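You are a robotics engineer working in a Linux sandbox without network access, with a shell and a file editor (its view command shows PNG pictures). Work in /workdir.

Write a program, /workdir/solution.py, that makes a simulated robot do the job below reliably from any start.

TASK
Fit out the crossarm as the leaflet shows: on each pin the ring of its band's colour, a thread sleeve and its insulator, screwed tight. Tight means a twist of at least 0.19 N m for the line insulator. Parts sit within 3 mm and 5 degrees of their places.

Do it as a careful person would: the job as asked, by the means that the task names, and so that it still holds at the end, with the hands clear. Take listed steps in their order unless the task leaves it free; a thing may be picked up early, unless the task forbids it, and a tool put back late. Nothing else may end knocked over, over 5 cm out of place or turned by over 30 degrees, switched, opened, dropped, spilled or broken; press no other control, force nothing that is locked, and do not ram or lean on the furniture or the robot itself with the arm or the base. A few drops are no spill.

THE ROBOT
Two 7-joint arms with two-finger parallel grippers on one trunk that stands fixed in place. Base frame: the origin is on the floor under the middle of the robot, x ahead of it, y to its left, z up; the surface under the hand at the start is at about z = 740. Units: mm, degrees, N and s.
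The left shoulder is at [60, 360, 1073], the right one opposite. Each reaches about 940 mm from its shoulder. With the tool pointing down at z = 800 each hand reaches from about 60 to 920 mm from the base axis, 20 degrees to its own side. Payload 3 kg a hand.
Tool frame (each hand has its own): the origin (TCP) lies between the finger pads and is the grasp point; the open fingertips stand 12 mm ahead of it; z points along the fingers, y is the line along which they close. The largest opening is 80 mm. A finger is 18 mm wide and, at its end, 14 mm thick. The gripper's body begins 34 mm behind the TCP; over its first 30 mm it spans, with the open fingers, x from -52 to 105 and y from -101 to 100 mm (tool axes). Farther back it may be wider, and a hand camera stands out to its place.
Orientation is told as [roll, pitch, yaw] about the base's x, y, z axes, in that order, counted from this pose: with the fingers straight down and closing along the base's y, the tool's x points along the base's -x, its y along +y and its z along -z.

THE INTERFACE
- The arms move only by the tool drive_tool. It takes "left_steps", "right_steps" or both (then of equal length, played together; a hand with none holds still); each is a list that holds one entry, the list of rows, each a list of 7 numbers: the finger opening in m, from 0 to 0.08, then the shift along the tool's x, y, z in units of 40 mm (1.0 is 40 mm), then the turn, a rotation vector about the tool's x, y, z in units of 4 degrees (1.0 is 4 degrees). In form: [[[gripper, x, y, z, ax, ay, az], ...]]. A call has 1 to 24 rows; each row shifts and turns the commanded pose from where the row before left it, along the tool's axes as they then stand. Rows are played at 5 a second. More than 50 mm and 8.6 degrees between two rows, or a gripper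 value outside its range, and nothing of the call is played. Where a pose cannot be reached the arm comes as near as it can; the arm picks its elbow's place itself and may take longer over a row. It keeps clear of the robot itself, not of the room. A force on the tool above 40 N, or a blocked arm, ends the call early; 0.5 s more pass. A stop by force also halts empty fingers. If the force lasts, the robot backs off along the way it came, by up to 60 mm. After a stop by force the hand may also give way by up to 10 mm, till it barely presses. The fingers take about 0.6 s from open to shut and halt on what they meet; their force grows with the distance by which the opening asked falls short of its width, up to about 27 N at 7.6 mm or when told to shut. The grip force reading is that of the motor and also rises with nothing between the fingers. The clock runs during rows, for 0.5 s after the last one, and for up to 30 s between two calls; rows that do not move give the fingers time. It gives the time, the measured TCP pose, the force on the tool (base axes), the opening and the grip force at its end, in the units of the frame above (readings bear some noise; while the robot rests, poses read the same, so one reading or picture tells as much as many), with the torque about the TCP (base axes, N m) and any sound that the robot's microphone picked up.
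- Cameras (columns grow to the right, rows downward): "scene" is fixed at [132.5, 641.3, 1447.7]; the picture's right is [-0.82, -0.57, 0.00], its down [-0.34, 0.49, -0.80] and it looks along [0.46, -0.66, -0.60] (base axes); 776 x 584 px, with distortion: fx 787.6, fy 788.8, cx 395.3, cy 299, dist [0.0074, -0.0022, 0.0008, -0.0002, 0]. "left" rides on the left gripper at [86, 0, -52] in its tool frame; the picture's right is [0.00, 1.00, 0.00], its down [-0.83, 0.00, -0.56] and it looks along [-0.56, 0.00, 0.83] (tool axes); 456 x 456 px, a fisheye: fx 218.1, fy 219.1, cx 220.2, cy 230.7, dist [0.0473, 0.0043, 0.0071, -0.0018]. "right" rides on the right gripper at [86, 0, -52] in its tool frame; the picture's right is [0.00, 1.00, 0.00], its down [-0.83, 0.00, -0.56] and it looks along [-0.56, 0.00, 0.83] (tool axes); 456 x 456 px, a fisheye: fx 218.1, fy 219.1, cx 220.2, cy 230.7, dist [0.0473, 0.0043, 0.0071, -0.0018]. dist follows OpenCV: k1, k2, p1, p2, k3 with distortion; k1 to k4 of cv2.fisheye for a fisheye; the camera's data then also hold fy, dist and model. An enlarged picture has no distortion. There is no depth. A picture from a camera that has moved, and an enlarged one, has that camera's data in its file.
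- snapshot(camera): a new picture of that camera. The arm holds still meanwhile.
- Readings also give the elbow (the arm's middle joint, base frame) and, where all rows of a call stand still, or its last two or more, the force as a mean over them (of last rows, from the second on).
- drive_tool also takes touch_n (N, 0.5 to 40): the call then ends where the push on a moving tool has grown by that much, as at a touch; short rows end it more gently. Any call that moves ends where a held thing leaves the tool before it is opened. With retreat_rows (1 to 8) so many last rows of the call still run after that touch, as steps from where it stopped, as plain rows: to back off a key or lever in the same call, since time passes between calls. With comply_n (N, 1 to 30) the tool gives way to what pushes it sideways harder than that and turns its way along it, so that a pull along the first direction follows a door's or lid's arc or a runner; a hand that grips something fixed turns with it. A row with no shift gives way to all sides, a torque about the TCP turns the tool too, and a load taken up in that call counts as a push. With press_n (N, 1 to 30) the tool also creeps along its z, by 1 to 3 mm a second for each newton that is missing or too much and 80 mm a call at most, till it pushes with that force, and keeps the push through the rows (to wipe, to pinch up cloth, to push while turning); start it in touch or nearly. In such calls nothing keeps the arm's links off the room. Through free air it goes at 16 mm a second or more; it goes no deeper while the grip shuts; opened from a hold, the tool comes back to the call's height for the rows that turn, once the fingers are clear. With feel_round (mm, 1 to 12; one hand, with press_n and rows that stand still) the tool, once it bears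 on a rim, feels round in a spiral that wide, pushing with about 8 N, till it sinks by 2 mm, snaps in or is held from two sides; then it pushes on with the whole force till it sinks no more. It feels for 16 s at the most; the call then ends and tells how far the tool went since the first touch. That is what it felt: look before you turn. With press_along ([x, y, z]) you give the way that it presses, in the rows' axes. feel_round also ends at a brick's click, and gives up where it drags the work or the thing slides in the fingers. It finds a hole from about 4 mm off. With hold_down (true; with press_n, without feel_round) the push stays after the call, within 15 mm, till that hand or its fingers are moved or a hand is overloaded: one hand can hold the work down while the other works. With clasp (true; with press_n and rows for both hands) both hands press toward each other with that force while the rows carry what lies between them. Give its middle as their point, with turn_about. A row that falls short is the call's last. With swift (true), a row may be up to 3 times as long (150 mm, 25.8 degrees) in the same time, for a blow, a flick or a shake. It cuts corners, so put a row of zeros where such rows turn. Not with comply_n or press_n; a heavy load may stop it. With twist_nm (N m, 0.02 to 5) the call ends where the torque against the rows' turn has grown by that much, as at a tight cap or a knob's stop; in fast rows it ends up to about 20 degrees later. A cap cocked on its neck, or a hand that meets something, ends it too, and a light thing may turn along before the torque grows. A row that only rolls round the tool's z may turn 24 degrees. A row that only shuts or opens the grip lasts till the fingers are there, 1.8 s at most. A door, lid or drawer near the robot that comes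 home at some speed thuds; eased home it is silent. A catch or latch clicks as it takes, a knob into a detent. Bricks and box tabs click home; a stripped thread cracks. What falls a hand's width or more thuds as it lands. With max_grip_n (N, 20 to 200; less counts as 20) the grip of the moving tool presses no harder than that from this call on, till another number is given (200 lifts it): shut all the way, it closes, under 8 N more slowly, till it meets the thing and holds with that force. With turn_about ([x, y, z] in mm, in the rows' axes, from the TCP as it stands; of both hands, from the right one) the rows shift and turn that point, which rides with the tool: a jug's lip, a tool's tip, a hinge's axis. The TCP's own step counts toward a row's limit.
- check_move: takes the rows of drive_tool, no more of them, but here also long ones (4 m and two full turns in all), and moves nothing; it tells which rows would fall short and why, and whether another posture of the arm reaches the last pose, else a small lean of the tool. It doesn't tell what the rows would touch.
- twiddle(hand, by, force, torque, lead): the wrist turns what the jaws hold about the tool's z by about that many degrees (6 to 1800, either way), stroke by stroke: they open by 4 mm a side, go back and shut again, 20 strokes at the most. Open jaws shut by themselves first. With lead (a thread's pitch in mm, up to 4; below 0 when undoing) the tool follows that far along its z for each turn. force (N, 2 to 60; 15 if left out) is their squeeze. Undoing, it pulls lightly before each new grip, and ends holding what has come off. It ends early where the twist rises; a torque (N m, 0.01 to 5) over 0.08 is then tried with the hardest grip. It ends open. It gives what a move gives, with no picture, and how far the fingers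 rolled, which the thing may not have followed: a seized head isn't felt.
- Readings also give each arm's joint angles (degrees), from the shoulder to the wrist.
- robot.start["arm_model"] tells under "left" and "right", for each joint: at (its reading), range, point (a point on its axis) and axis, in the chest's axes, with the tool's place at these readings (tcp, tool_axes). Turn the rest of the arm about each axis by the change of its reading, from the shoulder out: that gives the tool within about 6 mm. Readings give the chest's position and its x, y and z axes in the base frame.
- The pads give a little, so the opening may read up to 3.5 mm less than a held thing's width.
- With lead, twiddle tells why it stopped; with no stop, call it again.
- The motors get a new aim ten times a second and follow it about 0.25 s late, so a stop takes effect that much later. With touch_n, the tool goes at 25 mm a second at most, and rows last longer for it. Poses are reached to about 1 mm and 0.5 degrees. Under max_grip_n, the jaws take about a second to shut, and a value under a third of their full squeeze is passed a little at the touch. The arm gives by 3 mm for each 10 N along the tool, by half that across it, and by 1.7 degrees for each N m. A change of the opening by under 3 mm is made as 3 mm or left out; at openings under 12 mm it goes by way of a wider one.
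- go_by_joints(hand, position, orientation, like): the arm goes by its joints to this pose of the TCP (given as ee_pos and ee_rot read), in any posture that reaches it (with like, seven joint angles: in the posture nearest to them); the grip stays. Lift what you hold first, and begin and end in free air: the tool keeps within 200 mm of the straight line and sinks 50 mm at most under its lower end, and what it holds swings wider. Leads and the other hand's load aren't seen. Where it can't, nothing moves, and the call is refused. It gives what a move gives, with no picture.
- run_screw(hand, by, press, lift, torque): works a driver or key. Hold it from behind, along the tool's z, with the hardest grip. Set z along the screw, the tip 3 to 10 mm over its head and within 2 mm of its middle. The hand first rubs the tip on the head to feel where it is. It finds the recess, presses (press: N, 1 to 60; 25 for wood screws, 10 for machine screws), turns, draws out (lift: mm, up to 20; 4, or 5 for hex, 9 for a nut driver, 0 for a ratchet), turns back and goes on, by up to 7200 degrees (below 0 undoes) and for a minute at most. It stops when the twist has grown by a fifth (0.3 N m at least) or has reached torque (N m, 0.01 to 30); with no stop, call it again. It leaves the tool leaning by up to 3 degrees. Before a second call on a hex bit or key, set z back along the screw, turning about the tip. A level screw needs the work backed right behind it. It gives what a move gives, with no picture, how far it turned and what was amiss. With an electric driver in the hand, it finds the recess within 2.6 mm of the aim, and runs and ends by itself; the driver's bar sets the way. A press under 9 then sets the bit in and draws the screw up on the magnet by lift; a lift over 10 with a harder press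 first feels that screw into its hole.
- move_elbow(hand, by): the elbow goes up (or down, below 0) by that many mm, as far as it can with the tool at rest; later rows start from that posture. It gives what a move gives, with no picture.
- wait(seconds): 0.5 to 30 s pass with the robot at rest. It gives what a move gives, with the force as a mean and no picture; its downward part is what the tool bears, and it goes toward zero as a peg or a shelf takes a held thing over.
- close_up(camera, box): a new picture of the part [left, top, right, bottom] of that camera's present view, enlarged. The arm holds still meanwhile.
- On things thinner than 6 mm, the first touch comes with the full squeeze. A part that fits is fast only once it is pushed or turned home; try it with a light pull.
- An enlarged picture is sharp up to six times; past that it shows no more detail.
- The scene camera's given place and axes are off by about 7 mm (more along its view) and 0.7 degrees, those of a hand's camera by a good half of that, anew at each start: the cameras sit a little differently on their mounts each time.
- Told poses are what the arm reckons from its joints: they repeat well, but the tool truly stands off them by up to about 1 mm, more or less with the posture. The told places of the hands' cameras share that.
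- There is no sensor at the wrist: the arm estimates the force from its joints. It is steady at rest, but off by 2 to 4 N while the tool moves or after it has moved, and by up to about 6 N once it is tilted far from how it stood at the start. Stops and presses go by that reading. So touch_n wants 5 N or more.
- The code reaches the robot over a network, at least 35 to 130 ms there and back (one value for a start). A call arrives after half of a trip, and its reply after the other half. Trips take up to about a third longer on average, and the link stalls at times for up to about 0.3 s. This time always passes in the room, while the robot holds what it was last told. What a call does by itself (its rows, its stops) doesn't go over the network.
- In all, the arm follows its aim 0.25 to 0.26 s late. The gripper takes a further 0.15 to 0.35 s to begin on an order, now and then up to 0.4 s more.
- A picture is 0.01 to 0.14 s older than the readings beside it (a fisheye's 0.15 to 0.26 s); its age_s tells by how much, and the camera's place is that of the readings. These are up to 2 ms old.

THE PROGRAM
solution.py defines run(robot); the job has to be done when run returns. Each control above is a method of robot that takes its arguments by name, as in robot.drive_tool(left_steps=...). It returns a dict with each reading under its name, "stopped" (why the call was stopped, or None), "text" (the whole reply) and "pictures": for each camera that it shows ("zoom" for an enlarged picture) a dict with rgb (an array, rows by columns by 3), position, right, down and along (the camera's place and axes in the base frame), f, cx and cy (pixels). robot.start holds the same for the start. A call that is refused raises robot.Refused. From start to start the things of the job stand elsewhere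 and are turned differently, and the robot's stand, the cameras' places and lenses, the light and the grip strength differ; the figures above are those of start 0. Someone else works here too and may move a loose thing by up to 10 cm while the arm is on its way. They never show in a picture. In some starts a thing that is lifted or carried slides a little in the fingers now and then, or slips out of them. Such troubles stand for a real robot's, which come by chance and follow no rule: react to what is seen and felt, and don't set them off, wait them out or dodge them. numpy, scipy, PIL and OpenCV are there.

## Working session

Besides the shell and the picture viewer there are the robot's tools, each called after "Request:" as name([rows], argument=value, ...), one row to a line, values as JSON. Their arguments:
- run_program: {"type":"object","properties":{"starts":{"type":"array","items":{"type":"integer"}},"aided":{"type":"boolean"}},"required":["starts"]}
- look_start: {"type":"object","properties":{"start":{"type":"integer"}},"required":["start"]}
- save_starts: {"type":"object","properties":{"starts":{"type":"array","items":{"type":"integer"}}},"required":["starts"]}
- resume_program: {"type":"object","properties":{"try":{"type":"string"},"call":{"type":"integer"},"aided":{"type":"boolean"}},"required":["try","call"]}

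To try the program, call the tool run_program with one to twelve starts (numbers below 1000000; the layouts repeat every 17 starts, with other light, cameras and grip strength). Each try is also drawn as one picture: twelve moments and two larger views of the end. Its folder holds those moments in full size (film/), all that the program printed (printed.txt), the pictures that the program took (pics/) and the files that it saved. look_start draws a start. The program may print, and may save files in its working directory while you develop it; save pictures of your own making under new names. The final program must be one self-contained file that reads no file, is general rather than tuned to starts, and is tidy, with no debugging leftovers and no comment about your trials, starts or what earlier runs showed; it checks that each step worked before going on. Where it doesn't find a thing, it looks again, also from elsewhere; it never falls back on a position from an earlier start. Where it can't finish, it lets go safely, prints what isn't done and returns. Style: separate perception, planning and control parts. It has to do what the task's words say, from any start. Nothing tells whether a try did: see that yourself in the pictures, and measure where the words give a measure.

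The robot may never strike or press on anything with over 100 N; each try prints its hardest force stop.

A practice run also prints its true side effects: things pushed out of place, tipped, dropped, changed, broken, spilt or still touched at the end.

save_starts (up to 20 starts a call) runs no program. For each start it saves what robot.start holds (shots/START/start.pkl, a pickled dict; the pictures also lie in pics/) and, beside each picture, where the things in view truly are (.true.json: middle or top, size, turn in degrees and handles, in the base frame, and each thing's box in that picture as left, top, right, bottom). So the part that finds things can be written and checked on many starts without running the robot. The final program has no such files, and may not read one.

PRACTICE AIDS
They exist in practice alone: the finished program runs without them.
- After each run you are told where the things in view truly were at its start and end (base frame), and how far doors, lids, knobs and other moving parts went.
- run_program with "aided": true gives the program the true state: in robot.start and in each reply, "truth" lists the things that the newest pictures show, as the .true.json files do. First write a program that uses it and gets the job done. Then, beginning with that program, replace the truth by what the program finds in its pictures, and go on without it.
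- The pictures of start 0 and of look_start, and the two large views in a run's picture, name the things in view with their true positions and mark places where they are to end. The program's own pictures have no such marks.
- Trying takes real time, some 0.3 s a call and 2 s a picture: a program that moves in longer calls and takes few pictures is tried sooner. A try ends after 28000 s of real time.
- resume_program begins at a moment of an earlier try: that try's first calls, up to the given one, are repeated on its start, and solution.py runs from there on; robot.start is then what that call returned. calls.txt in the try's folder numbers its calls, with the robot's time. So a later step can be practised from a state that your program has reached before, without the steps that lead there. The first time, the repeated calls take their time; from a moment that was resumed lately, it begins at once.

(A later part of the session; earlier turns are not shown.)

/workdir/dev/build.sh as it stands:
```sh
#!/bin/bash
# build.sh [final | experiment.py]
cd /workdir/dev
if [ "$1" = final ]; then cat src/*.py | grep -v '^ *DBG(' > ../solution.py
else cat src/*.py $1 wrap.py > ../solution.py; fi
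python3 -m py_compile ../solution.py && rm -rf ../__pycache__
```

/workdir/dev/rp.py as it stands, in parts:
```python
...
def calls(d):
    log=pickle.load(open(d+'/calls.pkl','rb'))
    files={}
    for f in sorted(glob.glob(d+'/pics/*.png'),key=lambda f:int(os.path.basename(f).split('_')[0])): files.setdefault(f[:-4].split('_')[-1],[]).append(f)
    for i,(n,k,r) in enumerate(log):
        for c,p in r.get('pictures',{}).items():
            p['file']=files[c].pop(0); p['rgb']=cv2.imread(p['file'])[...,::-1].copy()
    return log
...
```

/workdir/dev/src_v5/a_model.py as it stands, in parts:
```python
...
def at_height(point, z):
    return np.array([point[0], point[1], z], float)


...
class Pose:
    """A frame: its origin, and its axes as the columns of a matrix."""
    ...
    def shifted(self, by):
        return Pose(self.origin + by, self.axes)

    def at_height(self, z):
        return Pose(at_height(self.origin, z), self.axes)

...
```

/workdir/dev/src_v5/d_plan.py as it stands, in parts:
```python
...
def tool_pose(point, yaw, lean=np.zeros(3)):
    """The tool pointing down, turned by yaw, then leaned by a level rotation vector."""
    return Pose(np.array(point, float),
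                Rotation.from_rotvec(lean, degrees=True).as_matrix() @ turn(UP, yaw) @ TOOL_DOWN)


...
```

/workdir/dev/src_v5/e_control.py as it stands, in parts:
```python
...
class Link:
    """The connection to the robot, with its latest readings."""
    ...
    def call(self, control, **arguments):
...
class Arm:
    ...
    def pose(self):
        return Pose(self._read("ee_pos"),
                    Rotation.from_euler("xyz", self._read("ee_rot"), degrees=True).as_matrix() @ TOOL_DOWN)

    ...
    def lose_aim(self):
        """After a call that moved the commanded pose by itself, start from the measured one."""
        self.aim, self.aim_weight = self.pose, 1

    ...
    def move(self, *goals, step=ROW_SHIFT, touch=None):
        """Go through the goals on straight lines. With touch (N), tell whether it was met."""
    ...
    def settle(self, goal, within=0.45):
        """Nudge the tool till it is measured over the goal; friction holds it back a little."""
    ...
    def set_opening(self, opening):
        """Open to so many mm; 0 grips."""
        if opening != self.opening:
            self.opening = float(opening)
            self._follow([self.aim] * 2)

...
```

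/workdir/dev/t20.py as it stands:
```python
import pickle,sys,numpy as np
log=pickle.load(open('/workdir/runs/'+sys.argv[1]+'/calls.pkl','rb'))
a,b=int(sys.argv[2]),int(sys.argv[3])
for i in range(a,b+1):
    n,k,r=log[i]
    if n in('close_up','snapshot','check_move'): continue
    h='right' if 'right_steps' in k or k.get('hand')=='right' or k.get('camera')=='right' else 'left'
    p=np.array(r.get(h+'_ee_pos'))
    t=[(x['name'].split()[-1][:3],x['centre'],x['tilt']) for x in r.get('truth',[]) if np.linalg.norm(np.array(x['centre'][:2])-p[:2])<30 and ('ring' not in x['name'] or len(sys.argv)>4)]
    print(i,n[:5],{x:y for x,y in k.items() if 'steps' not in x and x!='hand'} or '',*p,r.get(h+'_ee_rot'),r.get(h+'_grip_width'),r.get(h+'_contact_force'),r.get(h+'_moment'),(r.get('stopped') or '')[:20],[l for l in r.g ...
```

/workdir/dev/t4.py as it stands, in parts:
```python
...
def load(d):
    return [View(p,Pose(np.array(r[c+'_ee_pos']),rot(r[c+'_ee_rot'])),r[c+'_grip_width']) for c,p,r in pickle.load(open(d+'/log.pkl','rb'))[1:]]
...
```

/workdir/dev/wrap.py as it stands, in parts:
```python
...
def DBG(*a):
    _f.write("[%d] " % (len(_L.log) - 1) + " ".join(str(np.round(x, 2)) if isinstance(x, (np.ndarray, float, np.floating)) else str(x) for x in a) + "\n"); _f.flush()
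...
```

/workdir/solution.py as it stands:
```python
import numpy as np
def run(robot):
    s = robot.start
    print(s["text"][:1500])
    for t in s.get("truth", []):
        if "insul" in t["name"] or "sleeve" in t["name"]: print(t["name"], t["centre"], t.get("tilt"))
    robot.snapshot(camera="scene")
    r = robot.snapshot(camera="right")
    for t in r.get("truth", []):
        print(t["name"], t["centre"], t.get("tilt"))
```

```bash
cd /workdir/dev; cat exp_thread.py exp_thread2.py; python3 t20.py 041_start52 106 116 | cut -c1-260; python3 t20.py 025_start37 256 263 | cut -c1-260;  python3 t20.py 022_start16 303 308 | cut -c1-260
```

```text
def mini(robot, hand, opening=0):
    link = Link(robot)
    link.readings = dict(robot.start, pictures=robot.snapshot(camera=hand)["pictures"])
    arm = Arm(link, hand); arm.opening = opening
    return arm

def say(arm, *what):
    r = arm.link.readings; p = arm.pose.origin
    t = [(x['name'].split()[-1][:3], x['centre'], x['tilt']) for x in r.get('truth', []) if np.linalg.norm(np.array(x['centre'][:2]) - p[:2]) < 30 and 'ring' not in x['name']]
    DBG(*what, p, arm.force, (r.get('stopped') or '')[-60:], t)

def run(robot):
    arm = mini(robot, "left")
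    top = arm.aim.at_height(920)
    centre = np.array([570.3, 369.9, 920])
    arm.move(Pose(centre, top.axes).at_height(950))
    for off in [(0,0),(1,0),(-1,0),(0,1),(0,-1),(2,0),(-2,0),(0,2),(0,-2),(3,0),(0,-3)]:
        g = Pose(centre + [*off, 0], top.axes)
        arm.move(g, step=10); arm.settle(g, 0.3)
        arm.move(arm.aim.at_height(898), step=3, touch=6)
        say(arm, off, "lowered")
        if arm.pose.origin[2] > 904:
            rows = [[0, 0, 0, 0, 0, 0, a] for a in (-3, -3, -3, 3, 3, 3)]
            arm.drive(rows, press_n=5); arm.lose_aim()
            say(arm, "   twisted")
        if arm.move(arm.aim.at_height(920), step=3, touch=8): say(arm, "   LIFT STOP")


def mini(robot, hand, opening=0):
    link = Link(robot)
    link.readings = dict(robot.start, pictures=robot.snapshot(camera=hand)["pictures"])
    arm = Arm(link, hand); arm.opening = opening
    return arm

def say(arm, *what):
    r = arm.link.readings; p = arm.pose.origin
    t = [(x['name'].split()[-1][:3], x['centre'], x['tilt']) for x in r.get('truth', []) if np.linalg.norm(np.array(x['centre'][:2]) - p[:2]) < 30 and 'ring' not in x['name']]
    DBG(*what, p, arm.force, (r.get('stopped') or '')[-60:], t)


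def run(robot):
    arm = mini(robot, "left", 74)
    g = arm.aim.at_height(890)
    g = Pose(np.array([570.3, 369.9, 890]), g.axes)
    arm.move(g, step=5); arm.settle(g)
    arm.set_opening(0); say(arm, "gripped")
    for k in range(8):
        t = arm.move(arm.aim.shifted(2 * UP), step=2, touch=6); say(arm, "up", t)
        if t: break
    t = arm.move(arm.aim.shifted(-8 * UP), step=2, touch=6); say(arm, "down", t)
    arm.set_opening(74); say(arm, "open")
    for k in range(2):
        t = arm.twiddle(1080, 0.5); say(arm, "tw", t)
        if t: break
106 drive  569.4 -180.0 959.6 [0.0, 0.1, 60.1] 49.8 [0.2, 0.7, -3.3] [0.1, 0.05, -0.02]   [('sle', [570.0, -180.0, 867.0], 0), ('ins', [569.0, -180.0, 935.0], 0)]
107 drive  569.6 -181.0 959.9 [0.0, 0.1, 60.1] 49.8 [-0.5, 0.7, -3.2] [0.15, -0.03, -0.02]   [('sle', [570.0, -180.0, 867.0], 0), ('ins', [569.0, -181.0, 935.0], 0)]
108 drive  569.6 -181.0 959.9 [0.0, 0.1, 60.1] 49.8 [-0.5, 0.8, -3.2] [0.14, -0.03, -0.02]   [('sle', [570.0, -180.0, 867.0], 0), ('ins', [569.0, -181.0, 935.0], 0)]
109 drive {'touch_n': 6.0} 569.6 -180.8 907.6 [0.0, 0.1, 60.2] 49.8 [-0.6, 0.1, -2.7] [0.31, -0.15, -0.03]   [('sle', [570.0, -180.0, 868.0], 0), ('ins', [570.0, -181.0, 883.0], 0)]
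110 drive {'touch_n': 6.0} 569.9 -180.3 902.8 [0.0, 0.1, 60.1] 49.7 [0.2, 0.8, -3.9] [0.07, -0.29, 0.02] stopped in row 7 (ri  [('sle', [570.0, -180.0, 867.0], 0), ('ins', [570.0, -180.0, 878.0], 0)]
111 drive  569.9 -180.3 902.8 [0.0, 0.1, 60.1] 72.7 [-0.9, 0.0, 0.6] [0.2, -0.17, 0.01]   [('sle', [570.0, -180.0, 867.0], 0), ('ins', [570.0, -180.0, 878.0], 0)]
112 drive  570.0 -180.3 943.4 [-0.1, 0.0, 60.1] 72.7 [-0.2, 0.7, -0.9] [0.15, -0.01, -0.01]   [('sle', [570.0, -180.0, 867.0], 0), ('ins', [570.0, -180.0, 878.0], 0)]
113 drive  449.7 -539.7 1100.2 [0.2, -0.1, 0.3] 72.7 [-0.8, 1.7, 0.0] [-0.02, -0.11, -0.16]   []
114 drive  570.5 -179.1 953.1 [-0.1, 0.1, -0.3] 72.7 [-1.3, -1.4, 0.2] [0.35, -0.18, -0.17]   [('sle', [570.0, -180.0, 867.0], 0), ('ins', [570.0, -180.0, 878.0], 0)]
116 drive  570.3 -179.5 943.0 [0.0, 0.3, 64.3] 72.7 [0.5, 0.5, -0.3] [0.27, 0.09, -0.22]   [('sle', [570.0, -180.0, 867.0], 0), ('ins', [570.0, -180.0, 878.0], 0)]
256 drive  570.0 371.1 960.7 [0.1, 0.0, -50.1] 49.9 [0.2, 1.0, -4.3] [0.07, -0.04, 0.03]   [('sle', [571.0, 370.0, 867.0], 0), ('ins', [570.0, 370.0, 936.0], 0)]
258 drive  570.6 371.2 960.5 [0.1, 0.0, -50.0] 49.9 [0.5, 0.9, -4.5] [0.08, -0.03, 0.06]   [('sle', [571.0, 370.0, 867.0], 0), ('ins', [571.0, 371.0, 936.0], 0)]
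259 drive {'touch_n': 6.0} 569.9 370.5 903.5 [-0.4, 0.0, -50.0] 49.5 [-1.7, 1.2, -0.4] [-0.27, 0.08, -0.02] stopped in row 21 (l  [('sle', [570.0, 370.0, 867.0], 0), ('ins', [570.0, 370.0, 878.0], 0)]
260 drive  569.9 370.5 903.5 [-0.4, 0.0, -50.0] 72.5 [-0.8, 1.0, -0.8] [-0.15, -0.13, 0.02]   [('sle', [570.0, 370.0, 867.0], 0), ('ins', [570.0, 370.0, 878.0], 0)]
261 drive  570.1 371.3 943.3 [-0.4, 0.0, -50.0] 72.5 [-0.1, 0.6, -1.4] [-0.15, -0.08, 0.03]   [('sle', [570.0, 370.0, 867.0], 0), ('ins', [570.0, 370.0, 878.0], 0)]
262 drive  571.3 370.3 953.3 [0.3, 0.2, -50.0] 72.5 [0.9, 0.6, 0.9] [-0.07, 0.06, -0.01]   [('sle', [570.0, 370.0, 867.0], 0), ('ins', [570.0, 370.0, 878.0], 0)]
304 drive  569.6 -329.3 960.3 [-0.1, 0.2, 45.0] 49.3 [-1.1, -1.8, -2.9] [0.2, -0.07, 0.04]   [('sle', [570.0, -330.0, 867.0], 0), ('ins', [569.0, -330.0, 936.0], 0)]
305 drive {'touch_n': 6.0} 569.7 -329.7 902.4 [0.2, -0.1, 44.5] 49.0 [0.2, -1.5, -4.4] [0.06, 0.04, 0.1] stopped in row 21 (r  [('sle', [569.0, -330.0, 867.0], 0), ('ins', [570.0, -330.0, 878.0], 0)]
306 drive  569.7 -329.7 902.5 [0.2, -0.1, 44.5] 72.1 [0.2, -1.5, -0.7] [0.11, 0.11, 0.13]   [('sle', [569.0, -330.0, 867.0], 0), ('ins', [570.0, -330.0, 878.0], 0)]
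307 drive  569.4 -330.5 942.2 [0.2, -0.1, 44.5] 72.1 [-1.1, -1.9, 0.7] [0.21, -0.14, 0.01]   [('sle', [569.0, -330.0, 867.0], 0), ('ins', [570.0, -330.0, 878.0], 0)]
308 drive  569.4 -328.8 953.5 [0.2, -0.1, 44.5] 72.1 [0.7, -2.6, 0.1] [0.34, 0.09, 0.08]   [('sle', [569.0, -330.0, 867.0], 0), ('ins', [570.0, -330.0, 878.0], 0)]
```

```bash
cd /workdir/dev; cat > t50.py <<'EOF'
import pickle,glob,sys,numpy as np
# every last stage of lowering an insulator: state before and after
rows=[]
for d in sorted(glob.glob('/workdir/runs/04[2479]_*')):
    try: log=pickle.load(open(d+'/calls.pkl','rb'))
    except Exception: continue
    for i,(n,k,r) in enumerate(log):
        if n!='drive_tool' or k.get('touch_n')!=6.0: continue
        h='right' if 'right_steps' in k else 'left'
        st=np.array(k[h+'_steps'][0])
        if st[0,0]==0 and abs(r[h+'_grip_width']-49.5)<2 and np.linalg.norm(st[0,1:4])*40<1.01:
            p=log[i-1][2]
            print(d[-12:],i,h[0],len(st),p[h+'_ee_pos'],p[h+'_ee_rot'],'->',np.round(np.subtract(r[h+'_ee_pos'],p[h+'_ee_pos']),1),r[h+'_contact_force'],r[h+'_grasp_force'],(r['stopped'] or '')[8:18],[l[l.find('the force'):][:70] for l in r['text'].split('\n') if l.startswith('stopped')])
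EOF
python3 t50.py | cut -c1-250 | head -70
```

```text
/042_start54 223 l 9 [569.9, 369.9, 908.1] [0.2, 0.4, -48.7] -> [-0.2  0.3 -4.4] [0.3, -0.8, -1.1] 37.4 in row 6 ( ['the force on the tool changed by as much as was asked; the commanded p']
/042_start54 254 r 11 [569.9, 171.8, 907.7] [0.2, 0.0, 84.3] -> [-0.4 -0.8 -6.2] [1.1, -0.4, -0.9] 36.9 in row 8 ( ['the force on the tool changed by as much as was asked; the commanded p']
/042_start54 284 r 10 [570.0, -29.1, 907.1] [-0.1, 0.0, 72.4] -> [-0.4 -0.5 -4.9] [1.8, 0.2, -1.2] 37.0 in row 9 ( ['the force on the tool changed by as much as was asked; the commanded p']
/042_start54 328 r 11 [570.4, -230.8, 908.3] [0.2, 0.0, 59.7] -> [-0.8  0.8 -6.5] [0.4, 0.7, -1.1] 36.8 in row 8 ( ['the force on the tool changed by as much as was asked; the commanded p']
/042_start55 215 l 11 [620.2, 418.9, 908.1] [0.1, -0.1, -40.0] -> [ 0.4  0.5 -5.5] [-0.6, 0.6, -1.8] 43.1 in row 7 ( ['the force on the tool changed by as much as was asked; the commanded p']
/042_start55 245 l 11 [619.3, 219.8, 908.4] [-0.1, 0.1, -54.0] -> [ 0.8 -0.4 -5.8] [-0.5, 0.0, -1.1] 42.8 in row 8 ( ['the force on the tool changed by as much as was asked; the commanded p']
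/042_start55 272 r 11 [620.1, 18.9, 908.3] [0.0, 0.0, 71.7] -> [-0.4 -0.2 -6.2] [0.1, 1.6, -1.9] 43.2 in row 7 ( ['the force on the tool changed by as much as was asked; the commanded p']
/042_start55 306 l 9 [616.3, -181.9, 906.6] [0.0, 20.0, -165.2] -> [-0.4  0.7 -4.4] [0.3, -0.8, -1.6] 43.9 in row 9 ( ['the force on the tool changed by as much as was asked; the commanded p']
/042_start56 229 l 11 [669.9, 170.2, 908.1] [-0.1, -9.9, -65.1] -> [-0.7  0.5 -6. ] [-0.4, -1.4, -3.4] 24.5 in row 8 ( ['the force on the tool changed by as much as was asked; the commanded p']
/042_start56 259 r 12 [670.6, -30.7, 908.5] [0.1, -0.3, 79.0] -> [-0.5 -0.3 -6.9] [-0.5, -0.3, -2.1] 25.5 in row 9 ( ['the force on the tool changed by as much as was asked; the commanded p']
/042_start56 289 r 11 [669.9, -231.8, 907.8] [0.2, -0.2, 51.5] -> [-0.1  0.9 -5.9] [-0.1, 1.2, -2.9] 25.1 in row 8 ( ['the force on the tool changed by as much as was asked; the commanded p']
/042_start56 317 r 10 [672.0, -429.5, 907.0] [0.1, 9.8, 44.0] -> [-0.2  0.8 -5. ] [0.1, 1.4, -3.6] 25.1 in row 6 ( ['the force on the tool changed by as much as was asked; the commanded p']
/042_start57 218 l 11 [620.0, 319.4, 908.0] [0.0, 0.1, -42.8] -> [-0.8  0.8 -5.9] [-0.4, 0.2, -0.3] 22.8 in row 8 ( ['the force on the tool changed by as much as was asked; the commanded p']
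/042_start57 247 r 11 [619.7, 120.8, 909.2] [0.2, -0.1, 81.5] -> [ 0.4 -0.7 -6.7] [-2.6, 0.6, -3.1] 23.0 in row 8 ( ['the force on the tool changed by as much as was asked; the commanded p']
/042_start57 282 r 9 [620.3, -79.7, 906.5] [0.2, 0.0, 71.4] -> [-0.1 -0.4 -4.3] [-0.6, -0.1, -2.9] 22.8 in row 6 ( ['the force on the tool changed by as much as was asked; the commanded p']
/042_start57 329 r 11 [619.8, -279.4, 907.9] [0.3, 0.2, 59.3] -> [ 0.4 -0.8 -5.6] [-0.2, -0.6, -2.1] 22.4 in row 8 ( ['the force on the tool changed by as much as was asked; the commanded p']
/042_start58 240 l 11 [620.7, 268.7, 907.8] [-0.2, 0.2, -58.8] -> [-0.2  0.7 -5.8] [0.8, -0.4, -2.6] 28.1 in row 8 ( ['the force on the tool changed by as much as was asked; the commanded p']
/042_start58 271 l 11 [620.3, 69.3, 908.4] [-0.1, 0.3, -66.7] -> [ 0.1  0.4 -6.4] [0.2, 0.2, -4.2] 28.2 in row 10  ['the force on the tool changed by as much as was asked; the commanded p']
/042_start58 303 r 11 [621.6, -130.3, 907.5] [0.1, 0.1, 72.4] -> [-0.3 -0.1 -3.7] [0.6, -0.3, -1.6] 27.4 in row 7 ( ['the force on the tool changed by as much as was asked; the commanded p']
/042_start58 353 r 11 [620.3, -330.0, 908.1] [0.0, 0.1, 45.5] -> [-0.1  0.  -6. ] [0.5, 0.3, -2.5] 28.1 in row 8 ( ['the force on the tool changed by as much as was asked; the commanded p']
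/042_start59 244 l 11 [621.2, 421.2, 908.3] [0.1, 0.1, -42.0] -> [ 0.1  0.1 -2.9] [-0.2, -1.2, -2.2] 44.5 in row 7 ( ['the force on the tool changed by as much as was asked; the commanded p']
/042_start59 271 l 11 [621.0, 220.3, 908.1] [-0.2, 0.0, -55.0] -> [ 0.3  0.  -4.6] [1.3, 0.6, -3.1] 42.7 in row 7 ( ['the force on the tool changed by as much as was asked; the commanded p']
/042_start59 296 l 12 [620.7, 20.3, 908.3] [0.3, 0.1, -78.7] -> [-0.6  0.3 -6.3] [0.3, 1.2, -3.7] 43.0 in row 8 ( ['the force on the tool changed by as much as was asked; the commanded p']
/042_start59 341 r 10 [620.7, -178.2, 908.4] [-0.1, 0.0, 60.1] -> [-0.2  0.7 -3.5] [1.1, -0.5, -2.3] 42.8 in row 8 ( ['the force on the tool changed by as much as was asked; the commanded p']
/042_start60 259 l 10 [668.8, 272.2, 907.4] [-0.2, -9.7, -57.2] -> [ 0.1  0.4 -3.8] [1.5, 1.2, -2.4] 25.6 in row 6 ( ['the force on the tool changed by as much as was asked; the commanded p']
/042_start60 307 r 11 [670.4, 70.4, 908.1] [0.0, -0.2, 74.8] -> [-0.3 -0.2 -5.9] [-1.2, -0.6, -4.4] 25.9 in row 7 ( ['the force on the tool changed by as much as was asked; the commanded p']
/042_start60 335 r 9 [670.9, -130.6, 907.6] [0.2, 0.3, 70.3] -> [-0.3 -0.2 -2.8] [-2.7, 0.4, 0.2] 26.3 in row 7 ( ['the force on the tool changed by as much as was asked; the commanded p']
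/042_start60 361 r 10 [670.5, -329.5, 907.6] [0.0, 0.0, 45.3] -> [-0.2 -0.2 -5.1] [0.9, -0.4, -1.7] 26.4 in row 9 ( ['the force on the tool changed by as much as was asked; the commanded p']
/042_start61 231 l 11 [570.1, 270.0, 909.0] [-0.2, 0.0, -56.6] -> [-0.5  0.4 -6.3] [0.5, -1.4, -5.1] 44.9 in row 9 ( ['the force on the tool changed by as much as was asked; the commanded p']
/042_start61 260 r 11 [570.8, 70.1, 908.2] [0.0, 0.1, 81.7] -> [-0.8 -0.2 -5.7] [-1.6, 1.5, -3.9] 44.9 in row 8 ( ['the force on the tool changed by as much as was asked; the commanded p']
/042_start61 290 r 11 [570.2, -129.0, 908.0] [-0.2, 0.1, 71.1] -> [ 0.1 -0.3 -3.6] [1.0, -1.0, -3.4] 44.9 in row 8 ( ['the force on the tool changed by as much as was asked; the commanded p']
/042_start61 334 r 9 [569.9, -330.0, 906.1] [0.2, 0.0, 44.6] -> [ 0.3  0.2 -3.8] [-0.4, 3.1, -3.4] 44.9 in row 6 ( ['the force on the tool changed by as much as was asked; the commanded p']
/042_start62 248 l 11 [621.0, 219.2, 909.6] [0.1, 0.1, -65.6] -> [-0.6  0.  -5.6] [-0.5, -1.0, -3.1] 42.9 in row 7 ( ['the force on the tool changed by as much as was asked; the commanded p']
/042_start62 277 r 11 [620.6, 19.6, 907.6] [0.0, 0.0, 78.5] -> [-0.7  0.2 -5.7] [0.2, 0.2, -2.7] 43.4 in row 11  ['the force on the tool changed by as much as was asked; the commanded p']
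/042_start62 311 r 11 [620.3, -178.9, 908.9] [0.0, 0.0, 70.4] -> [ 0.2 -0.3 -6.1] [0.1, -0.4, -3.8] 42.1 in row 8 ( ['the force on the tool changed by as much as was asked; the commanded p']
/042_start62 365 r 9 [620.7, -379.5, 907.1] [0.3, 0.1, 45.3] -> [-0.6 -0.8 -4.6] [-0.2, -0.6, -2.0] 42.4 in row 6 ( ['the force on the tool changed by as much as was asked; the commanded p']
/042_start63 268 l 9 [620.2, 420.7, 906.3] [-0.4, 0.0, -40.2] -> [-0.1 -0.2 -4.5] [0.3, 0.5, -3.3] 33.0 in row 6 ( ['the force on the tool changed by as much as was asked; the commanded p']
/042_start63 296 l 11 [621.2, 220.1, 908.0] [0.1, 0.0, -58.0] -> [-0.6  0.2 -6.2] [0.3, 1.1, -2.8] 32.9 in row 10  ['the force on the tool changed by as much as was asked; the commanded p']
/042_start63 328 r 11 [619.9, 21.3, 908.3] [0.1, 0.0, 84.8] -> [-0.1 -0.2 -6.3] [-0.9, -0.4, -1.7] 32.9 in row 7 ( ['the force on the tool changed by as much as was asked; the commanded p']
/042_start63 354 l 10 [620.6, -178.4, 907.1] [-0.1, -10.0, -45.2] -> [-0.3  0.5 -2.3] [0.2, 0.6, -2.5] 32.4 in row 8 ( ['the force on the tool changed by as much as was asked; the commanded p']
044_start103 285 l 10 [566.6, 420.4, 906.8] [-0.2, -10.0, -31.7] -> [ 0.5  0.4 -2.5] [-1.0, 0.8, -1.4] 33.1 in row 8 ( ['the force on the tool changed by as much as was asked; the commanded p']
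044_start103 326 l 10 [569.2, 220.0, 907.9] [0.0, -0.2, -53.0] -> [ 0.4 -0.1 -3.3] [0.8, 0.2, -1.6] 32.7 in row 8 ( ['the force on the tool changed by as much as was asked; the commanded p']
044_start103 362 r 9 [571.2, 19.3, 907.1] [0.1, -0.1, 87.5] -> [-1.1  0.2 -4.3] [0.6, -0.5, -1.8] 32.7 in row 6 ( ['the force on the tool changed by as much as was asked; the commanded p']
044_start103 391 r 11 [571.1, -180.4, 908.4] [0.2, -0.2, 60.7] -> [ 0.1  0.  -3.4] [0.5, 0.5, -2.2] 33.8 in row 7 ( ['the force on the tool changed by as much as was asked; the commanded p']
044_start108 221 l 9 [621.7, 319.3, 906.4] [0.1, 0.1, -42.2] -> [ 0.1  0.2 -2.6] [0.7, 1.2, -1.5] 22.0 in row 7 ( ['the force on the tool changed by as much as was asked; the commanded p']
044_start108 252 r 11 [620.3, 119.5, 907.9] [0.0, -0.1, 84.8] -> [-0.1 -0.2 -5.6] [0.5, 2.2, -2.2] 22.1 in row 11  ['the force on the tool changed by as much as was asked; the commanded p']
044_start108 282 r 10 [619.5, -79.6, 907.8] [-0.2, -0.1, 64.8] -> [ 0.6 -0.8 -5.1] [-0.7, 1.5, -3.1] 22.3 in row 7 ( ['the force on the tool changed by as much as was asked; the commanded p']
044_start108 333 r 11 [619.6, -279.9, 908.8] [0.0, -0.1, 60.1] -> [ 0.2 -0.4 -6.5] [0.6, 0.1, -2.6] 22.1 in row 8 ( ['the force on the tool changed by as much as was asked; the commanded p']
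047_start110 254 l 10 [620.5, 420.8, 906.6] [0.0, 0.1, -32.2] -> [-0.4 -0.3 -4.7] [-0.5, -0.7, -2.5] 25.2 in row 6 ( ['the force on the tool changed by as much as was asked; the commanded p']
047_start110 286 l 11 [621.7, 220.5, 909.8] [0.1, -0.3, -65.8] -> [-0.1 -0.1 -3.6] [-0.7, -0.3, -1.5] 25.3 in row 7 ( ['the force on the tool changed by as much as was asked; the commanded p']
047_start110 319 l 11 [620.1, 21.2, 907.3] [0.0, 0.3, -69.2] -> [ 0.   0.2 -5.8] [-0.3, 0.0, -1.8] 26.1 in row 8 ( ['the force on the tool changed by as much as was asked; the commanded p']
047_start110 365 r 10 [620.2, -180.2, 907.7] [-0.1, 0.1, 59.7] -> [-0.3  0.2 -5.4] [-0.4, 1.7, -4.2] 26.0 in row 6 ( ['the force on the tool changed by as much as was asked; the commanded p']
047_start111 230 l 10 [668.6, 272.8, 907.4] [0.1, -9.6, -56.1] -> [-0.2  0.  -5.3] [-1.0, 0.6, -2.0] 37.9 in row 8 ( ['the force on the tool changed by as much as was asked; the commanded p']
047_start111 273 r 10 [669.1, 69.8, 908.4] [-0.1, 0.0, 85.7] -> [ 0.4  0.1 -5.3] [0.5, 1.1, -1.4] 37.5 in row 7 ( ['the force on the tool changed by as much as was asked; the commanded p']
047_start111 303 r 11 [670.3, -129.6, 907.7] [-0.1, 0.1, 67.5] -> [-0.3 -0.1 -6. ] [1.5, 0.2, -3.4] 37.8 in row 8 ( ['the force on the tool changed by as much as was asked; the commanded p']
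047_start111 329 r 10 [670.4, -330.1, 908.0] [-0.2, 0.1, 44.8] -> [-0.7  0.1 -5.4] [0.2, -0.2, -2.5] 38.0 in row 7 ( ['the force on the tool changed by as much as was asked; the commanded p']
047_start112 286 l 11 [570.1, 270.2, 908.4] [-0.2, 0.0, -59.1] -> [-0.5 -0.1 -5.8] [1.6, -1.3, -2.3] 36.8 in row 9 ( ['the force on the tool changed by as much as was asked; the commanded p']
047_start112 318 r 9 [568.5, 69.5, 907.4] [0.0, 0.1, 88.4] -> [ 1.2 -1.1 -3.9] [1.8, 2.3, -4.3] 36.8 in row 9 ( ['the force on the tool changed by as much as was asked; the commanded p']
047_start112 351 r 11 [570.2, -131.6, 908.8] [-0.3, 0.0, 70.8] -> [-0.1 -0.1 -3.6] [-0.1, 1.1, -4.8] 37.3 in row 8 ( ['the force on the tool changed by as much as was asked; the commanded p']
047_start112 414 r 10 [569.9, -330.1, 907.0] [0.1, 0.0, 45.1] -> [-1.1 -0.8 -4.8] [-0.9, 1.3, -4.7] 36.9 in row 7 ( ['the force on the tool changed by as much as was asked; the commanded p']
047_start113 248 l 11 [619.3, 220.0, 908.8] [-0.2, -0.1, -62.2] -> [ 0.4 -0.1 -6.2] [-1.4, -0.8, -1.6] 29.9 in row 8 ( ['the force on the tool changed by as much as was asked; the commanded p']
047_start113 277 r 10 [620.6, 18.8, 906.6] [0.0, -0.2, 77.1] -> [-0.7  0.2 -5.3] [-0.9, 1.4, -0.2] 30.0 in row 7 ( ['the force on the tool changed by as much as was asked; the commanded p']
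047_start113 312 r 10 [620.2, -180.9, 906.6] [0.0, 0.0, 57.1] -> [-0.9 -0.5 -4.5] [0.7, 1.4, 0.2] 29.8 in row 7 ( ['the force on the tool changed by as much as was asked; the commanded p']
047_start113 357 r 11 [619.9, -380.4, 908.8] [0.1, 0.1, 45.0] -> [-0.2 -0.1 -6. ] [0.5, -0.6, -0.4] 30.3 in row 8 ( ['the force on the tool changed by as much as was asked; the commanded p']
047_start114 235 l 11 [620.6, 420.4, 908.1] [0.1, -0.3, -37.7] -> [-0.2  0.  -5.5] [-0.3, 1.4, -4.4] 36.1 in row 8 ( ['the force on the tool changed by as much as was asked; the commanded p']
047_start114 263 l 11 [620.7, 220.1, 909.2] [-0.1, 0.0, -64.6] -> [-0.4  0.6 -6.4] [0.4, 1.8, -2.3] 35.8 in row 7 ( ['the force on the tool changed by as much as was asked; the commanded p']
047_start114 293 r 10 [620.5, 19.8, 906.6] [0.0, 0.3, 83.1] -> [ 0.4 -0.2 -2.5] [-0.3, -0.9, -2.6] 36.5 in row 8 ( ['the force on the tool changed by as much as was asked; the commanded p']
047_start114 344 r 11 [619.6, -179.7, 906.5] [0.1, 0.0, 60.4] -> [ 0.4  0.1 -5.4] [0.2, -1.5, -3.4] 35.8 in row 7 ( ['the force on the tool changed by as much as was asked; the commanded p']
047_start115 236 l 10 [620.9, 420.1, 907.4] [-0.1, 0.2, -42.9] -> [-1.   0.  -4.7] [0.7, -1.6, -2.8] 41.6 in row 7 ( ['the force on the tool changed by as much as was asked; the commanded p']
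047_start115 265 l 10 [621.0, 220.3, 907.2] [0.1, 0.1, -65.6] -> [-0.1  0.4 -2.3] [0.9, -0.4, -4.0] 42.1 in row 7 ( ['the force on the tool changed by as much as was asked; the commanded p']
```

```bash
cd /workdir; cat > dev/exp_jolt.py <<'EOF'
import numpy as np
VARIANT = "same"
def say(tag, r):
    t = [(x['name'].split()[-1][:3], x['centre'], x['tilt'], x.get('turn', x.get('turned'))) for x in r.get('truth', []) if abs(x['centre'][1] - 120) < 30 and abs(x['centre'][0] - 620) < 30 and 'ring' not in x['name']]
    print(tag, r['time_s'], r['right_ee_pos'], r['right_ee_rot'], r['right_grip_width'], r['right_grasp_force'], r['right_contact_force'], [l[:95] for l in r['text'].split('\n') if l.startswith('stopped')], t)
def run(robot):
    print(robot.start['truth'][0].keys())
    if VARIANT == "same":
        for k in range(10):
            r = robot.drive_tool(right_steps=[[[0, 0, 0, 1 / 40, 0, 0, 0]] * 1], touch_n=6); say("down", r)
            if r["stopped"]: break
EOF
cp dev/exp_jolt.py solution.py
```

```text
(no output)
```

Request:
resume_program(try="048_start202", call=272, aided=true)

```text
start 202: the program ran to its end; ended at 516 s after 5 calls; force stops 0; side effects: arm insulator2 is still touched; picture: runs/054_start202/film.png
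truly, at the start (base frame, mm): phase ring middle [536.0, 34.0, 748.0], turned -81.0 degrees; thread sleeve middle [464.0, 65.0, 755.0], turned 87.0 degrees; phase ring middle [448.0, 225.0, 748.0], turned 50.0 degrees; thread sleeve middle [545.0, 122.0, 755.0], turned 51.0 degrees; phase ring middle [541.0, -79.0, 748.0], turned 31.0 degrees; thread sleeve middle [489.0, -252.0, 755.0], turned -137.0 degrees; phase ring middle [684.0, 28.0, 748.0], turned -1.0 degrees; thread sleeve middle [514.0, -137.0, 755.0], turned -5.0 degrees; line insulator middle [691.0, 338.0, 782.0], turned 145.0 degrees; line insulator middle [749.0, -87.0, 782.0], turned 105.0 degrees; line insulator middle [740.0, -294.0, 782.0], turned -37.0 degrees; line insulator middle [720.0, 112.0, 782.0], turned -79.0 degrees
truly, at the end (base frame, mm): thread sleeve middle [621.0, 120.0, 867.0], turned 86.0 degrees; phase ring middle [620.0, 120.0, 806.0], turned 31.0 degrees; phase ring middle [620.0, -79.0, 806.0], turned 91.0 degrees; thread sleeve middle [620.0, -280.0, 867.0], turned -121.0 degrees; phase ring middle [620.0, -281.0, 806.0], turned 43.0 degrees; thread sleeve middle [620.0, -80.0, 867.0], turned 56.0 degrees; line insulator middle [620.0, 320.0, 866.0], turned 136.0 degrees; line insulator middle [620.0, 120.0, 878.0], turned 142.0 degrees; line insulator middle [740.0, -294.0, 782.0], turned -37.0 degrees; line insulator middle [720.0, 112.0, 782.0], turned -79.0 degrees; leaflet middle [914.0, 20.0, 873.0], turned -90.0 degrees
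dict_keys(['name', 'centre', 'size', 'yaw', 'tilt', 'foot_top_z'])
down 513.0 [620.9, 119.5, 907.4] [-0.3, -0.2, 83.3] 49.5 28.8 [0.8, 0.8, -4.1] [] [('sle', [621.0, 120.0, 867.0], 0, None), ('ins', [621.0, 120.0, 883.0], 1, None)]
down 513.8 [621.0, 119.5, 907.2] [-0.3, -0.2, 83.3] 49.5 28.8 [0.9, 0.7, -4.1] [] [('sle', [621.0, 120.0, 867.0], 0, None), ('ins', [621.0, 120.0, 883.0], 1, None)]
down 514.5 [620.8, 119.6, 905.6] [-0.3, -0.2, 83.3] 49.5 29.2 [0.0, 1.3, -2.9] [] [('sle', [621.0, 120.0, 867.0], 0, None), ('ins', [621.0, 120.0, 881.0], 1, None)]
down 515.3 [621.1, 119.5, 904.7] [-0.3, -0.2, 83.3] 49.5 29.4 [0.6, 0.3, -2.2] [] [('sle', [621.0, 120.0, 867.0], 0, None), ('ins', [621.0, 120.0, 880.0], 1, None)]
down 516.4 [620.0, 119.5, 902.6] [-0.2, -0.2, 83.4] 49.2 27.5 [-2.8, -0.8, -6.1] ['stopped in row 1 (right hand): the force on the tool changed by as much as was asked; the comma'] [('sle', [621.0, 120.0, 867.0], 0, None), ('ins', [620.0, 120.0, 878.0], 0, None)]
```

```bash
cd /workdir/dev; cat > exp_jolt.py <<'EOF'


def mini(robot, hand, opening=0):
    link = Link(robot)
    link.readings = dict(robot.start, pictures=robot.snapshot(camera=hand)["pictures"])
    arm = Arm(link, hand); arm.opening = opening
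    return arm

def ins(arm):
    p = arm.pose.origin
    return [x for x in arm.link.readings.get('truth', []) if np.linalg.norm(np.array(x['centre'][:2]) - p[:2]) < 30 and 'insul' in x['name']][0]

def say(arm, *what):
    r = arm.link.readings; p = arm.pose.origin
    t = [(x['name'].split()[-1][:3], x['centre'], x['tilt'], x['yaw']) for x in r.get('truth', []) if np.linalg.norm(np.array(x['centre'][:2]) - p[:2]) < 30 and 'ring' not in x['name']]
    DBG(*what, p, arm.width, [l[30:85] for l in r['text'].split('\n') if l.startswith('stopped')], t)

def run(robot):
    arm = mini(robot, "right")
    axes = tool_pose([0, 0, 0], 83).axes
    for h in (6, 5, 4, 3, 4, 5, 3, 4, 8, 12):
        z = ins(arm)['centre'][2]
        t = arm.move(arm.aim.shifted((878 + h - z) * UP), step=2, touch=6); say(arm, "h", h, t)
        arm.set_opening(72); say(arm, "   opened")
        z = ins(arm)['centre'][2]
        arm.move(Pose(np.array([620., 120, z + 24.5]), axes), step=5); arm.settle(Pose(np.array([620., 120, 0])))
        if z < 875:
            arm.set_opening(0); t = arm.move(arm.aim.shifted(13 * UP), step=2, touch=8); say(arm, "   drawn", t)
            arm.set_opening(72)
            z = ins(arm)['centre'][2]
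            arm.move(Pose(np.array([620., 120, z + 24.5]), axes), step=5); arm.settle(Pose(np.array([620., 120, 0])))
        r = arm.link.call("twiddle", hand="right", by=-360, lead=-4, force=30); arm.lose_aim()
        say(arm, "   undone", r['text'].split('\n')[-3:])
        arm.opening = 72; arm.set_opening(0)
        t = arm.move(arm.aim.at_height(915), step=2, touch=8); say(arm, "   lifted", t)
        arm.move(Pose(np.array([620., 120, 915]), axes), step=5)
EOF
./build.sh exp_jolt.py
```

```text
(no output)
```

Request:
resume_program(try="048_start202", call=272, aided=true)

```text
start 202: the program crashed; ended at 549 s after 13 calls; force stops 0; side effects: arm insulator2 is still touched; picture: runs/055_start202/film.png
truly, at the start (base frame, mm): phase ring middle [536.0, 34.0, 748.0], turned -81.0 degrees; thread sleeve middle [464.0, 65.0, 755.0], turned 87.0 degrees; phase ring middle [448.0, 225.0, 748.0], turned 50.0 degrees; thread sleeve middle [545.0, 122.0, 755.0], turned 51.0 degrees; phase ring middle [541.0, -79.0, 748.0], turned 31.0 degrees; thread sleeve middle [489.0, -252.0, 755.0], turned -137.0 degrees; phase ring middle [684.0, 28.0, 748.0], turned -1.0 degrees; thread sleeve middle [514.0, -137.0, 755.0], turned -5.0 degrees; line insulator middle [691.0, 338.0, 782.0], turned 145.0 degrees; line insulator middle [749.0, -87.0, 782.0], turned 105.0 degrees; line insulator middle [740.0, -294.0, 782.0], turned -37.0 degrees; line insulator middle [720.0, 112.0, 782.0], turned -79.0 degrees
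truly, at the end (base frame, mm): thread sleeve middle [620.0, 119.0, 867.0], turned 93.0 degrees; phase ring middle [620.0, 120.0, 806.0], turned 31.0 degrees; phase ring middle [620.0, -79.0, 806.0], turned 91.0 degrees; thread sleeve middle [620.0, -280.0, 867.0], turned -121.0 degrees; phase ring middle [620.0, -281.0, 806.0], turned 43.0 degrees; thread sleeve middle [620.0, -80.0, 867.0], turned 56.0 degrees; line insulator middle [620.0, 320.0, 866.0], turned 136.0 degrees; line insulator middle [620.0, 120.0, 877.0], turned 108.0 degrees; line insulator middle [740.0, -294.0, 782.0], turned -37.0 degrees; line insulator middle [720.0, 112.0, 782.0], turned -79.0 degrees; leaflet middle [914.0, 20.0, 873.0], turned -90.0 degrees
Traceback (most recent call last):
  File "solution.py", line 2025, in run
    try: _run(_L)
         ~~~~^^^^
  File "solution.py", line 2001, in run
    arm.move(Pose(np.array([620., 120, 915]), axes), step=5)
    ~~~~~~~~^^^^^^^^^^^^^^^^^^^^^^^^^^^^^^^^^^^^^^^^^^^^^^^^
  File "solution.py", line 1477, in move
    self._check_arrival()
    ~~~~~~~~~~~~~~~~~~~^^
  File "solution.py", line 1486, in _check_arrival
    raise Trouble(f"the {self.hand} arm fell short by {missed:.0f} mm and {askew:.0f} degrees")
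<run_path>.Trouble: the right arm fell short by 13 mm and 1 degrees
```

```bash
cd /workdir/runs; cut -c1-330 $(ls -d * | tail -1)/debug.txt
```

```text
[2] h 6 False [620.9 119.6 908.7] 49.5 [] [('sle', [621.0, 120.0, 867.0], 0, 86.0), ('ins', [621.0, 120.0, 884.0], 1, 143.0)]
[3]    opened [621.  119.6 908.9] 71.5 [] [('sle', [620.0, 119.0, 867.0], 0, 93.0), ('ins', [620.0, 120.0, 865.0], 0, 154.0)]
[6]    drawn True [620.  119.8 900.1] 49.9 [' the force on the tool changed by as much as was asked;'] [('sle', [620.0, 119.0, 867.0], 0, 93.0), ('ins', [620.0, 120.0, 878.0], 0, 154.0)]
[9]    undone ['fingers rolled: -41.0', 'strokes: 3', 'stopped: it turns too hard, or the strokes slip, at about 1.11 N m'] [620.1 119.9 902.3] 74.8 [' the strokes slip, at about 1.11 N m'] [('sle', [620.0, 119.0, 867.0], 0, 93.0), ('ins', [620.0, 120.0, 878.0], 0, 154.0)]
[11]    lifted True [620.1 119.9 902.3] 49.9 [' the force on the tool changed by as much as was asked;'] [('sle', [620.0, 119.0, 867.0], 0, 93.0), ('ins', [620.0, 120.0, 878.0], 0, 154.0)]
```

Request:
resume_program(try="048_start202", call=272, aided=true)

```text
start 202: the program ran to its end; ended at 514 s after 1 calls; force stops 0; side effects: arm insulator2 is still touched; picture: runs/056_start202/film.png
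truly, at the start (base frame, mm): phase ring middle [536.0, 34.0, 748.0], turned -81.0 degrees; thread sleeve middle [464.0, 65.0, 755.0], turned 87.0 degrees; phase ring middle [448.0, 225.0, 748.0], turned 50.0 degrees; thread sleeve middle [545.0, 122.0, 755.0], turned 51.0 degrees; phase ring middle [541.0, -79.0, 748.0], turned 31.0 degrees; thread sleeve middle [489.0, -252.0, 755.0], turned -137.0 degrees; phase ring middle [684.0, 28.0, 748.0], turned -1.0 degrees; thread sleeve middle [514.0, -137.0, 755.0], turned -5.0 degrees; line insulator middle [691.0, 338.0, 782.0], turned 145.0 degrees; line insulator middle [749.0, -87.0, 782.0], turned 105.0 degrees; line insulator middle [740.0, -294.0, 782.0], turned -37.0 degrees; line insulator middle [720.0, 112.0, 782.0], turned -79.0 degrees
truly, at the end (base frame, mm): thread sleeve middle [621.0, 120.0, 867.0], turned 86.0 degrees; phase ring middle [620.0, 120.0, 806.0], turned 31.0 degrees; phase ring middle [620.0, -79.0, 806.0], turned 91.0 degrees; thread sleeve middle [620.0, -280.0, 867.0], turned -121.0 degrees; phase ring middle [620.0, -281.0, 806.0], turned 43.0 degrees; thread sleeve middle [620.0, -80.0, 867.0], turned 56.0 degrees; line insulator middle [620.0, 320.0, 866.0], turned 136.0 degrees; line insulator middle [620.0, 120.0, 878.0], turned 142.0 degrees; line insulator middle [740.0, -294.0, 782.0], turned -37.0 degrees; line insulator middle [720.0, 112.0, 782.0], turned -79.0 degrees; leaflet middle [914.0, 20.0, 873.0], turned -90.0 degrees
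down 514.4 [619.9, 119.8, 902.7] [-0.3, -0.2, 83.3] 49.4 28.1 [-0.1, 1.2, -3.3] ['stopped in row 8 (right hand): the force on the tool changed by as much as was asked; the comma'] [('sle', [621.0, 120.0, 867.0], 0, 86.0), ('ins', [620.0, 120.0, 878.0], 0, 142.0)]
```

```bash
cd /workdir; cat > dev/exp_jolt2.py <<'EOF'
import random, time
def say(tag, r):
    t = [(x['name'].split()[-1][:3], x['centre'], x['tilt'], x['yaw']) for x in r.get('truth', []) if abs(x['centre'][1] - 120) < 30 and abs(x['centre'][0] - 620) < 30 and 'ring' not in x['name']]
    print(tag, r['time_s'], r['right_ee_pos'], r['right_grip_width'], [l[10:95] for l in r['text'].split('\n') if l.startswith('stopped')], t)
def run(robot):
    rnd = random.SystemRandom()
    step = round(rnd.uniform(0.92, 1.0), 3)
    r = robot.drive_tool(right_steps=[[[0, 0, 0, step / 40, 0, 0, 0]] * 11], touch_n=6); say(step, r)
EOF
cp dev/exp_jolt2.py solution.py
```

```text
(no output)
```

Request:
resume_program(try="048_start202", call=272, aided=true)

```text
start 202: the program ran to its end; ended at 514 s after 1 calls; force stops 1, the hardest at 535 N; side effects: arm insulator2 is still touched; picture: runs/057_start202/film.png
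truly, at the start (base frame, mm): phase ring middle [536.0, 34.0, 748.0], turned -81.0 degrees; thread sleeve middle [464.0, 65.0, 755.0], turned 87.0 degrees; phase ring middle [448.0, 225.0, 748.0], turned 50.0 degrees; thread sleeve middle [545.0, 122.0, 755.0], turned 51.0 degrees; phase ring middle [541.0, -79.0, 748.0], turned 31.0 degrees; thread sleeve middle [489.0, -252.0, 755.0], turned -137.0 degrees; phase ring middle [684.0, 28.0, 748.0], turned -1.0 degrees; thread sleeve middle [514.0, -137.0, 755.0], turned -5.0 degrees; line insulator middle [691.0, 338.0, 782.0], turned 145.0 degrees; line insulator middle [749.0, -87.0, 782.0], turned 105.0 degrees; line insulator middle [740.0, -294.0, 782.0], turned -37.0 degrees; line insulator middle [720.0, 112.0, 782.0], turned -79.0 degrees
truly, at the end (base frame, mm): thread sleeve middle [619.0, 120.0, 867.0], turned 94.0 degrees; phase ring middle [620.0, 120.0, 806.0], turned 31.0 degrees; phase ring middle [620.0, -79.0, 806.0], turned 91.0 degrees; thread sleeve middle [620.0, -280.0, 867.0], turned -121.0 degrees; phase ring middle [620.0, -281.0, 806.0], turned 43.0 degrees; thread sleeve middle [620.0, -80.0, 867.0], turned 56.0 degrees; line insulator middle [620.0, 320.0, 866.0], turned 136.0 degrees; line insulator middle [620.0, 120.0, 878.0], turned 162.0 degrees; line insulator middle [740.0, -294.0, 782.0], turned -37.0 degrees; line insulator middle [720.0, 112.0, 782.0], turned -79.0 degrees; leaflet middle [914.0, 20.0, 873.0], turned -90.0 degrees
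0.942 514.2 [620.1, 126.3, 925.7] 43.6 [' row 7 (right hand): the force on the tool passed its limit at 535 N (the readings ar'] [('sle', [619.0, 120.0, 867.0], 0, 94.0), ('ins', [620.0, 120.0, 878.0], 0, 162.0)]
```

Request:
resume_program(try="048_start202", call=272, aided=true)

```text
start 202: the program ran to its end; ended at 514 s after 1 calls; force stops 0; side effects: arm insulator2 is still touched; picture: runs/058_start202/film.png
truly, at the start (base frame, mm): phase ring middle [536.0, 34.0, 748.0], turned -81.0 degrees; thread sleeve middle [464.0, 65.0, 755.0], turned 87.0 degrees; phase ring middle [448.0, 225.0, 748.0], turned 50.0 degrees; thread sleeve middle [545.0, 122.0, 755.0], turned 51.0 degrees; phase ring middle [541.0, -79.0, 748.0], turned 31.0 degrees; thread sleeve middle [489.0, -252.0, 755.0], turned -137.0 degrees; phase ring middle [684.0, 28.0, 748.0], turned -1.0 degrees; thread sleeve middle [514.0, -137.0, 755.0], turned -5.0 degrees; line insulator middle [691.0, 338.0, 782.0], turned 145.0 degrees; line insulator middle [749.0, -87.0, 782.0], turned 105.0 degrees; line insulator middle [740.0, -294.0, 782.0], turned -37.0 degrees; line insulator middle [720.0, 112.0, 782.0], turned -79.0 degrees
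truly, at the end (base frame, mm): thread sleeve middle [621.0, 120.0, 867.0], turned 86.0 degrees; phase ring middle [620.0, 120.0, 806.0], turned 31.0 degrees; phase ring middle [620.0, -79.0, 806.0], turned 91.0 degrees; thread sleeve middle [620.0, -280.0, 867.0], turned -121.0 degrees; phase ring middle [620.0, -281.0, 806.0], turned 43.0 degrees; thread sleeve middle [620.0, -80.0, 867.0], turned 56.0 degrees; line insulator middle [620.0, 320.0, 866.0], turned 136.0 degrees; line insulator middle [620.0, 120.0, 878.0], turned 142.0 degrees; line insulator middle [740.0, -294.0, 782.0], turned -37.0 degrees; line insulator middle [720.0, 112.0, 782.0], turned -79.0 degrees; leaflet middle [914.0, 20.0, 873.0], turned -90.0 degrees
0.979 514.4 [619.9, 119.8, 902.7] 49.4 [' row 8 (right hand): the force on the tool changed by as much as was asked; the comma'] [('sle', [621.0, 120.0, 867.0], 0, 86.0), ('ins', [620.0, 120.0, 878.0], 0, 142.0)]
```

Request:
resume_program(try="048_start202", call=272, aided=true)

```text
start 202: the program ran to its end; ended at 514 s after 1 calls; force stops 0; side effects: arm insulator2 is still touched; picture: runs/059_start202/film.png
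truly, at the start (base frame, mm): phase ring middle [536.0, 34.0, 748.0], turned -81.0 degrees; thread sleeve middle [464.0, 65.0, 755.0], turned 87.0 degrees; phase ring middle [448.0, 225.0, 748.0], turned 50.0 degrees; thread sleeve middle [545.0, 122.0, 755.0], turned 51.0 degrees; phase ring middle [541.0, -79.0, 748.0], turned 31.0 degrees; thread sleeve middle [489.0, -252.0, 755.0], turned -137.0 degrees; phase ring middle [684.0, 28.0, 748.0], turned -1.0 degrees; thread sleeve middle [514.0, -137.0, 755.0], turned -5.0 degrees; line insulator middle [691.0, 338.0, 782.0], turned 145.0 degrees; line insulator middle [749.0, -87.0, 782.0], turned 105.0 degrees; line insulator middle [740.0, -294.0, 782.0], turned -37.0 degrees; line insulator middle [720.0, 112.0, 782.0], turned -79.0 degrees
truly, at the end (base frame, mm): thread sleeve middle [621.0, 120.0, 867.0], turned 86.0 degrees; phase ring middle [620.0, 120.0, 806.0], turned 31.0 degrees; phase ring middle [620.0, -79.0, 806.0], turned 91.0 degrees; thread sleeve middle [620.0, -280.0, 867.0], turned -121.0 degrees; phase ring middle [620.0, -281.0, 806.0], turned 43.0 degrees; thread sleeve middle [620.0, -80.0, 867.0], turned 56.0 degrees; line insulator middle [620.0, 320.0, 866.0], turned 136.0 degrees; line insulator middle [620.0, 120.0, 878.0], turned 142.0 degrees; line insulator middle [740.0, -294.0, 782.0], turned -37.0 degrees; line insulator middle [720.0, 112.0, 782.0], turned -79.0 degrees; leaflet middle [914.0, 20.0, 873.0], turned -90.0 degrees
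0.951 514.4 [619.9, 119.8, 902.7] 49.4 [' row 8 (right hand): the force on the tool changed by as much as was asked; the comma'] [('sle', [621.0, 120.0, 867.0], 0, 86.0), ('ins', [620.0, 120.0, 878.0], 0, 142.0)]
```

```bash
cd /workdir; sed -i 's/step = round(rnd.uniform(0.92, 1.0), 3)/step = 0.8/' dev/exp_jolt2.py; cp dev/exp_jolt2.py solution.py
```

```text
(no output)
```

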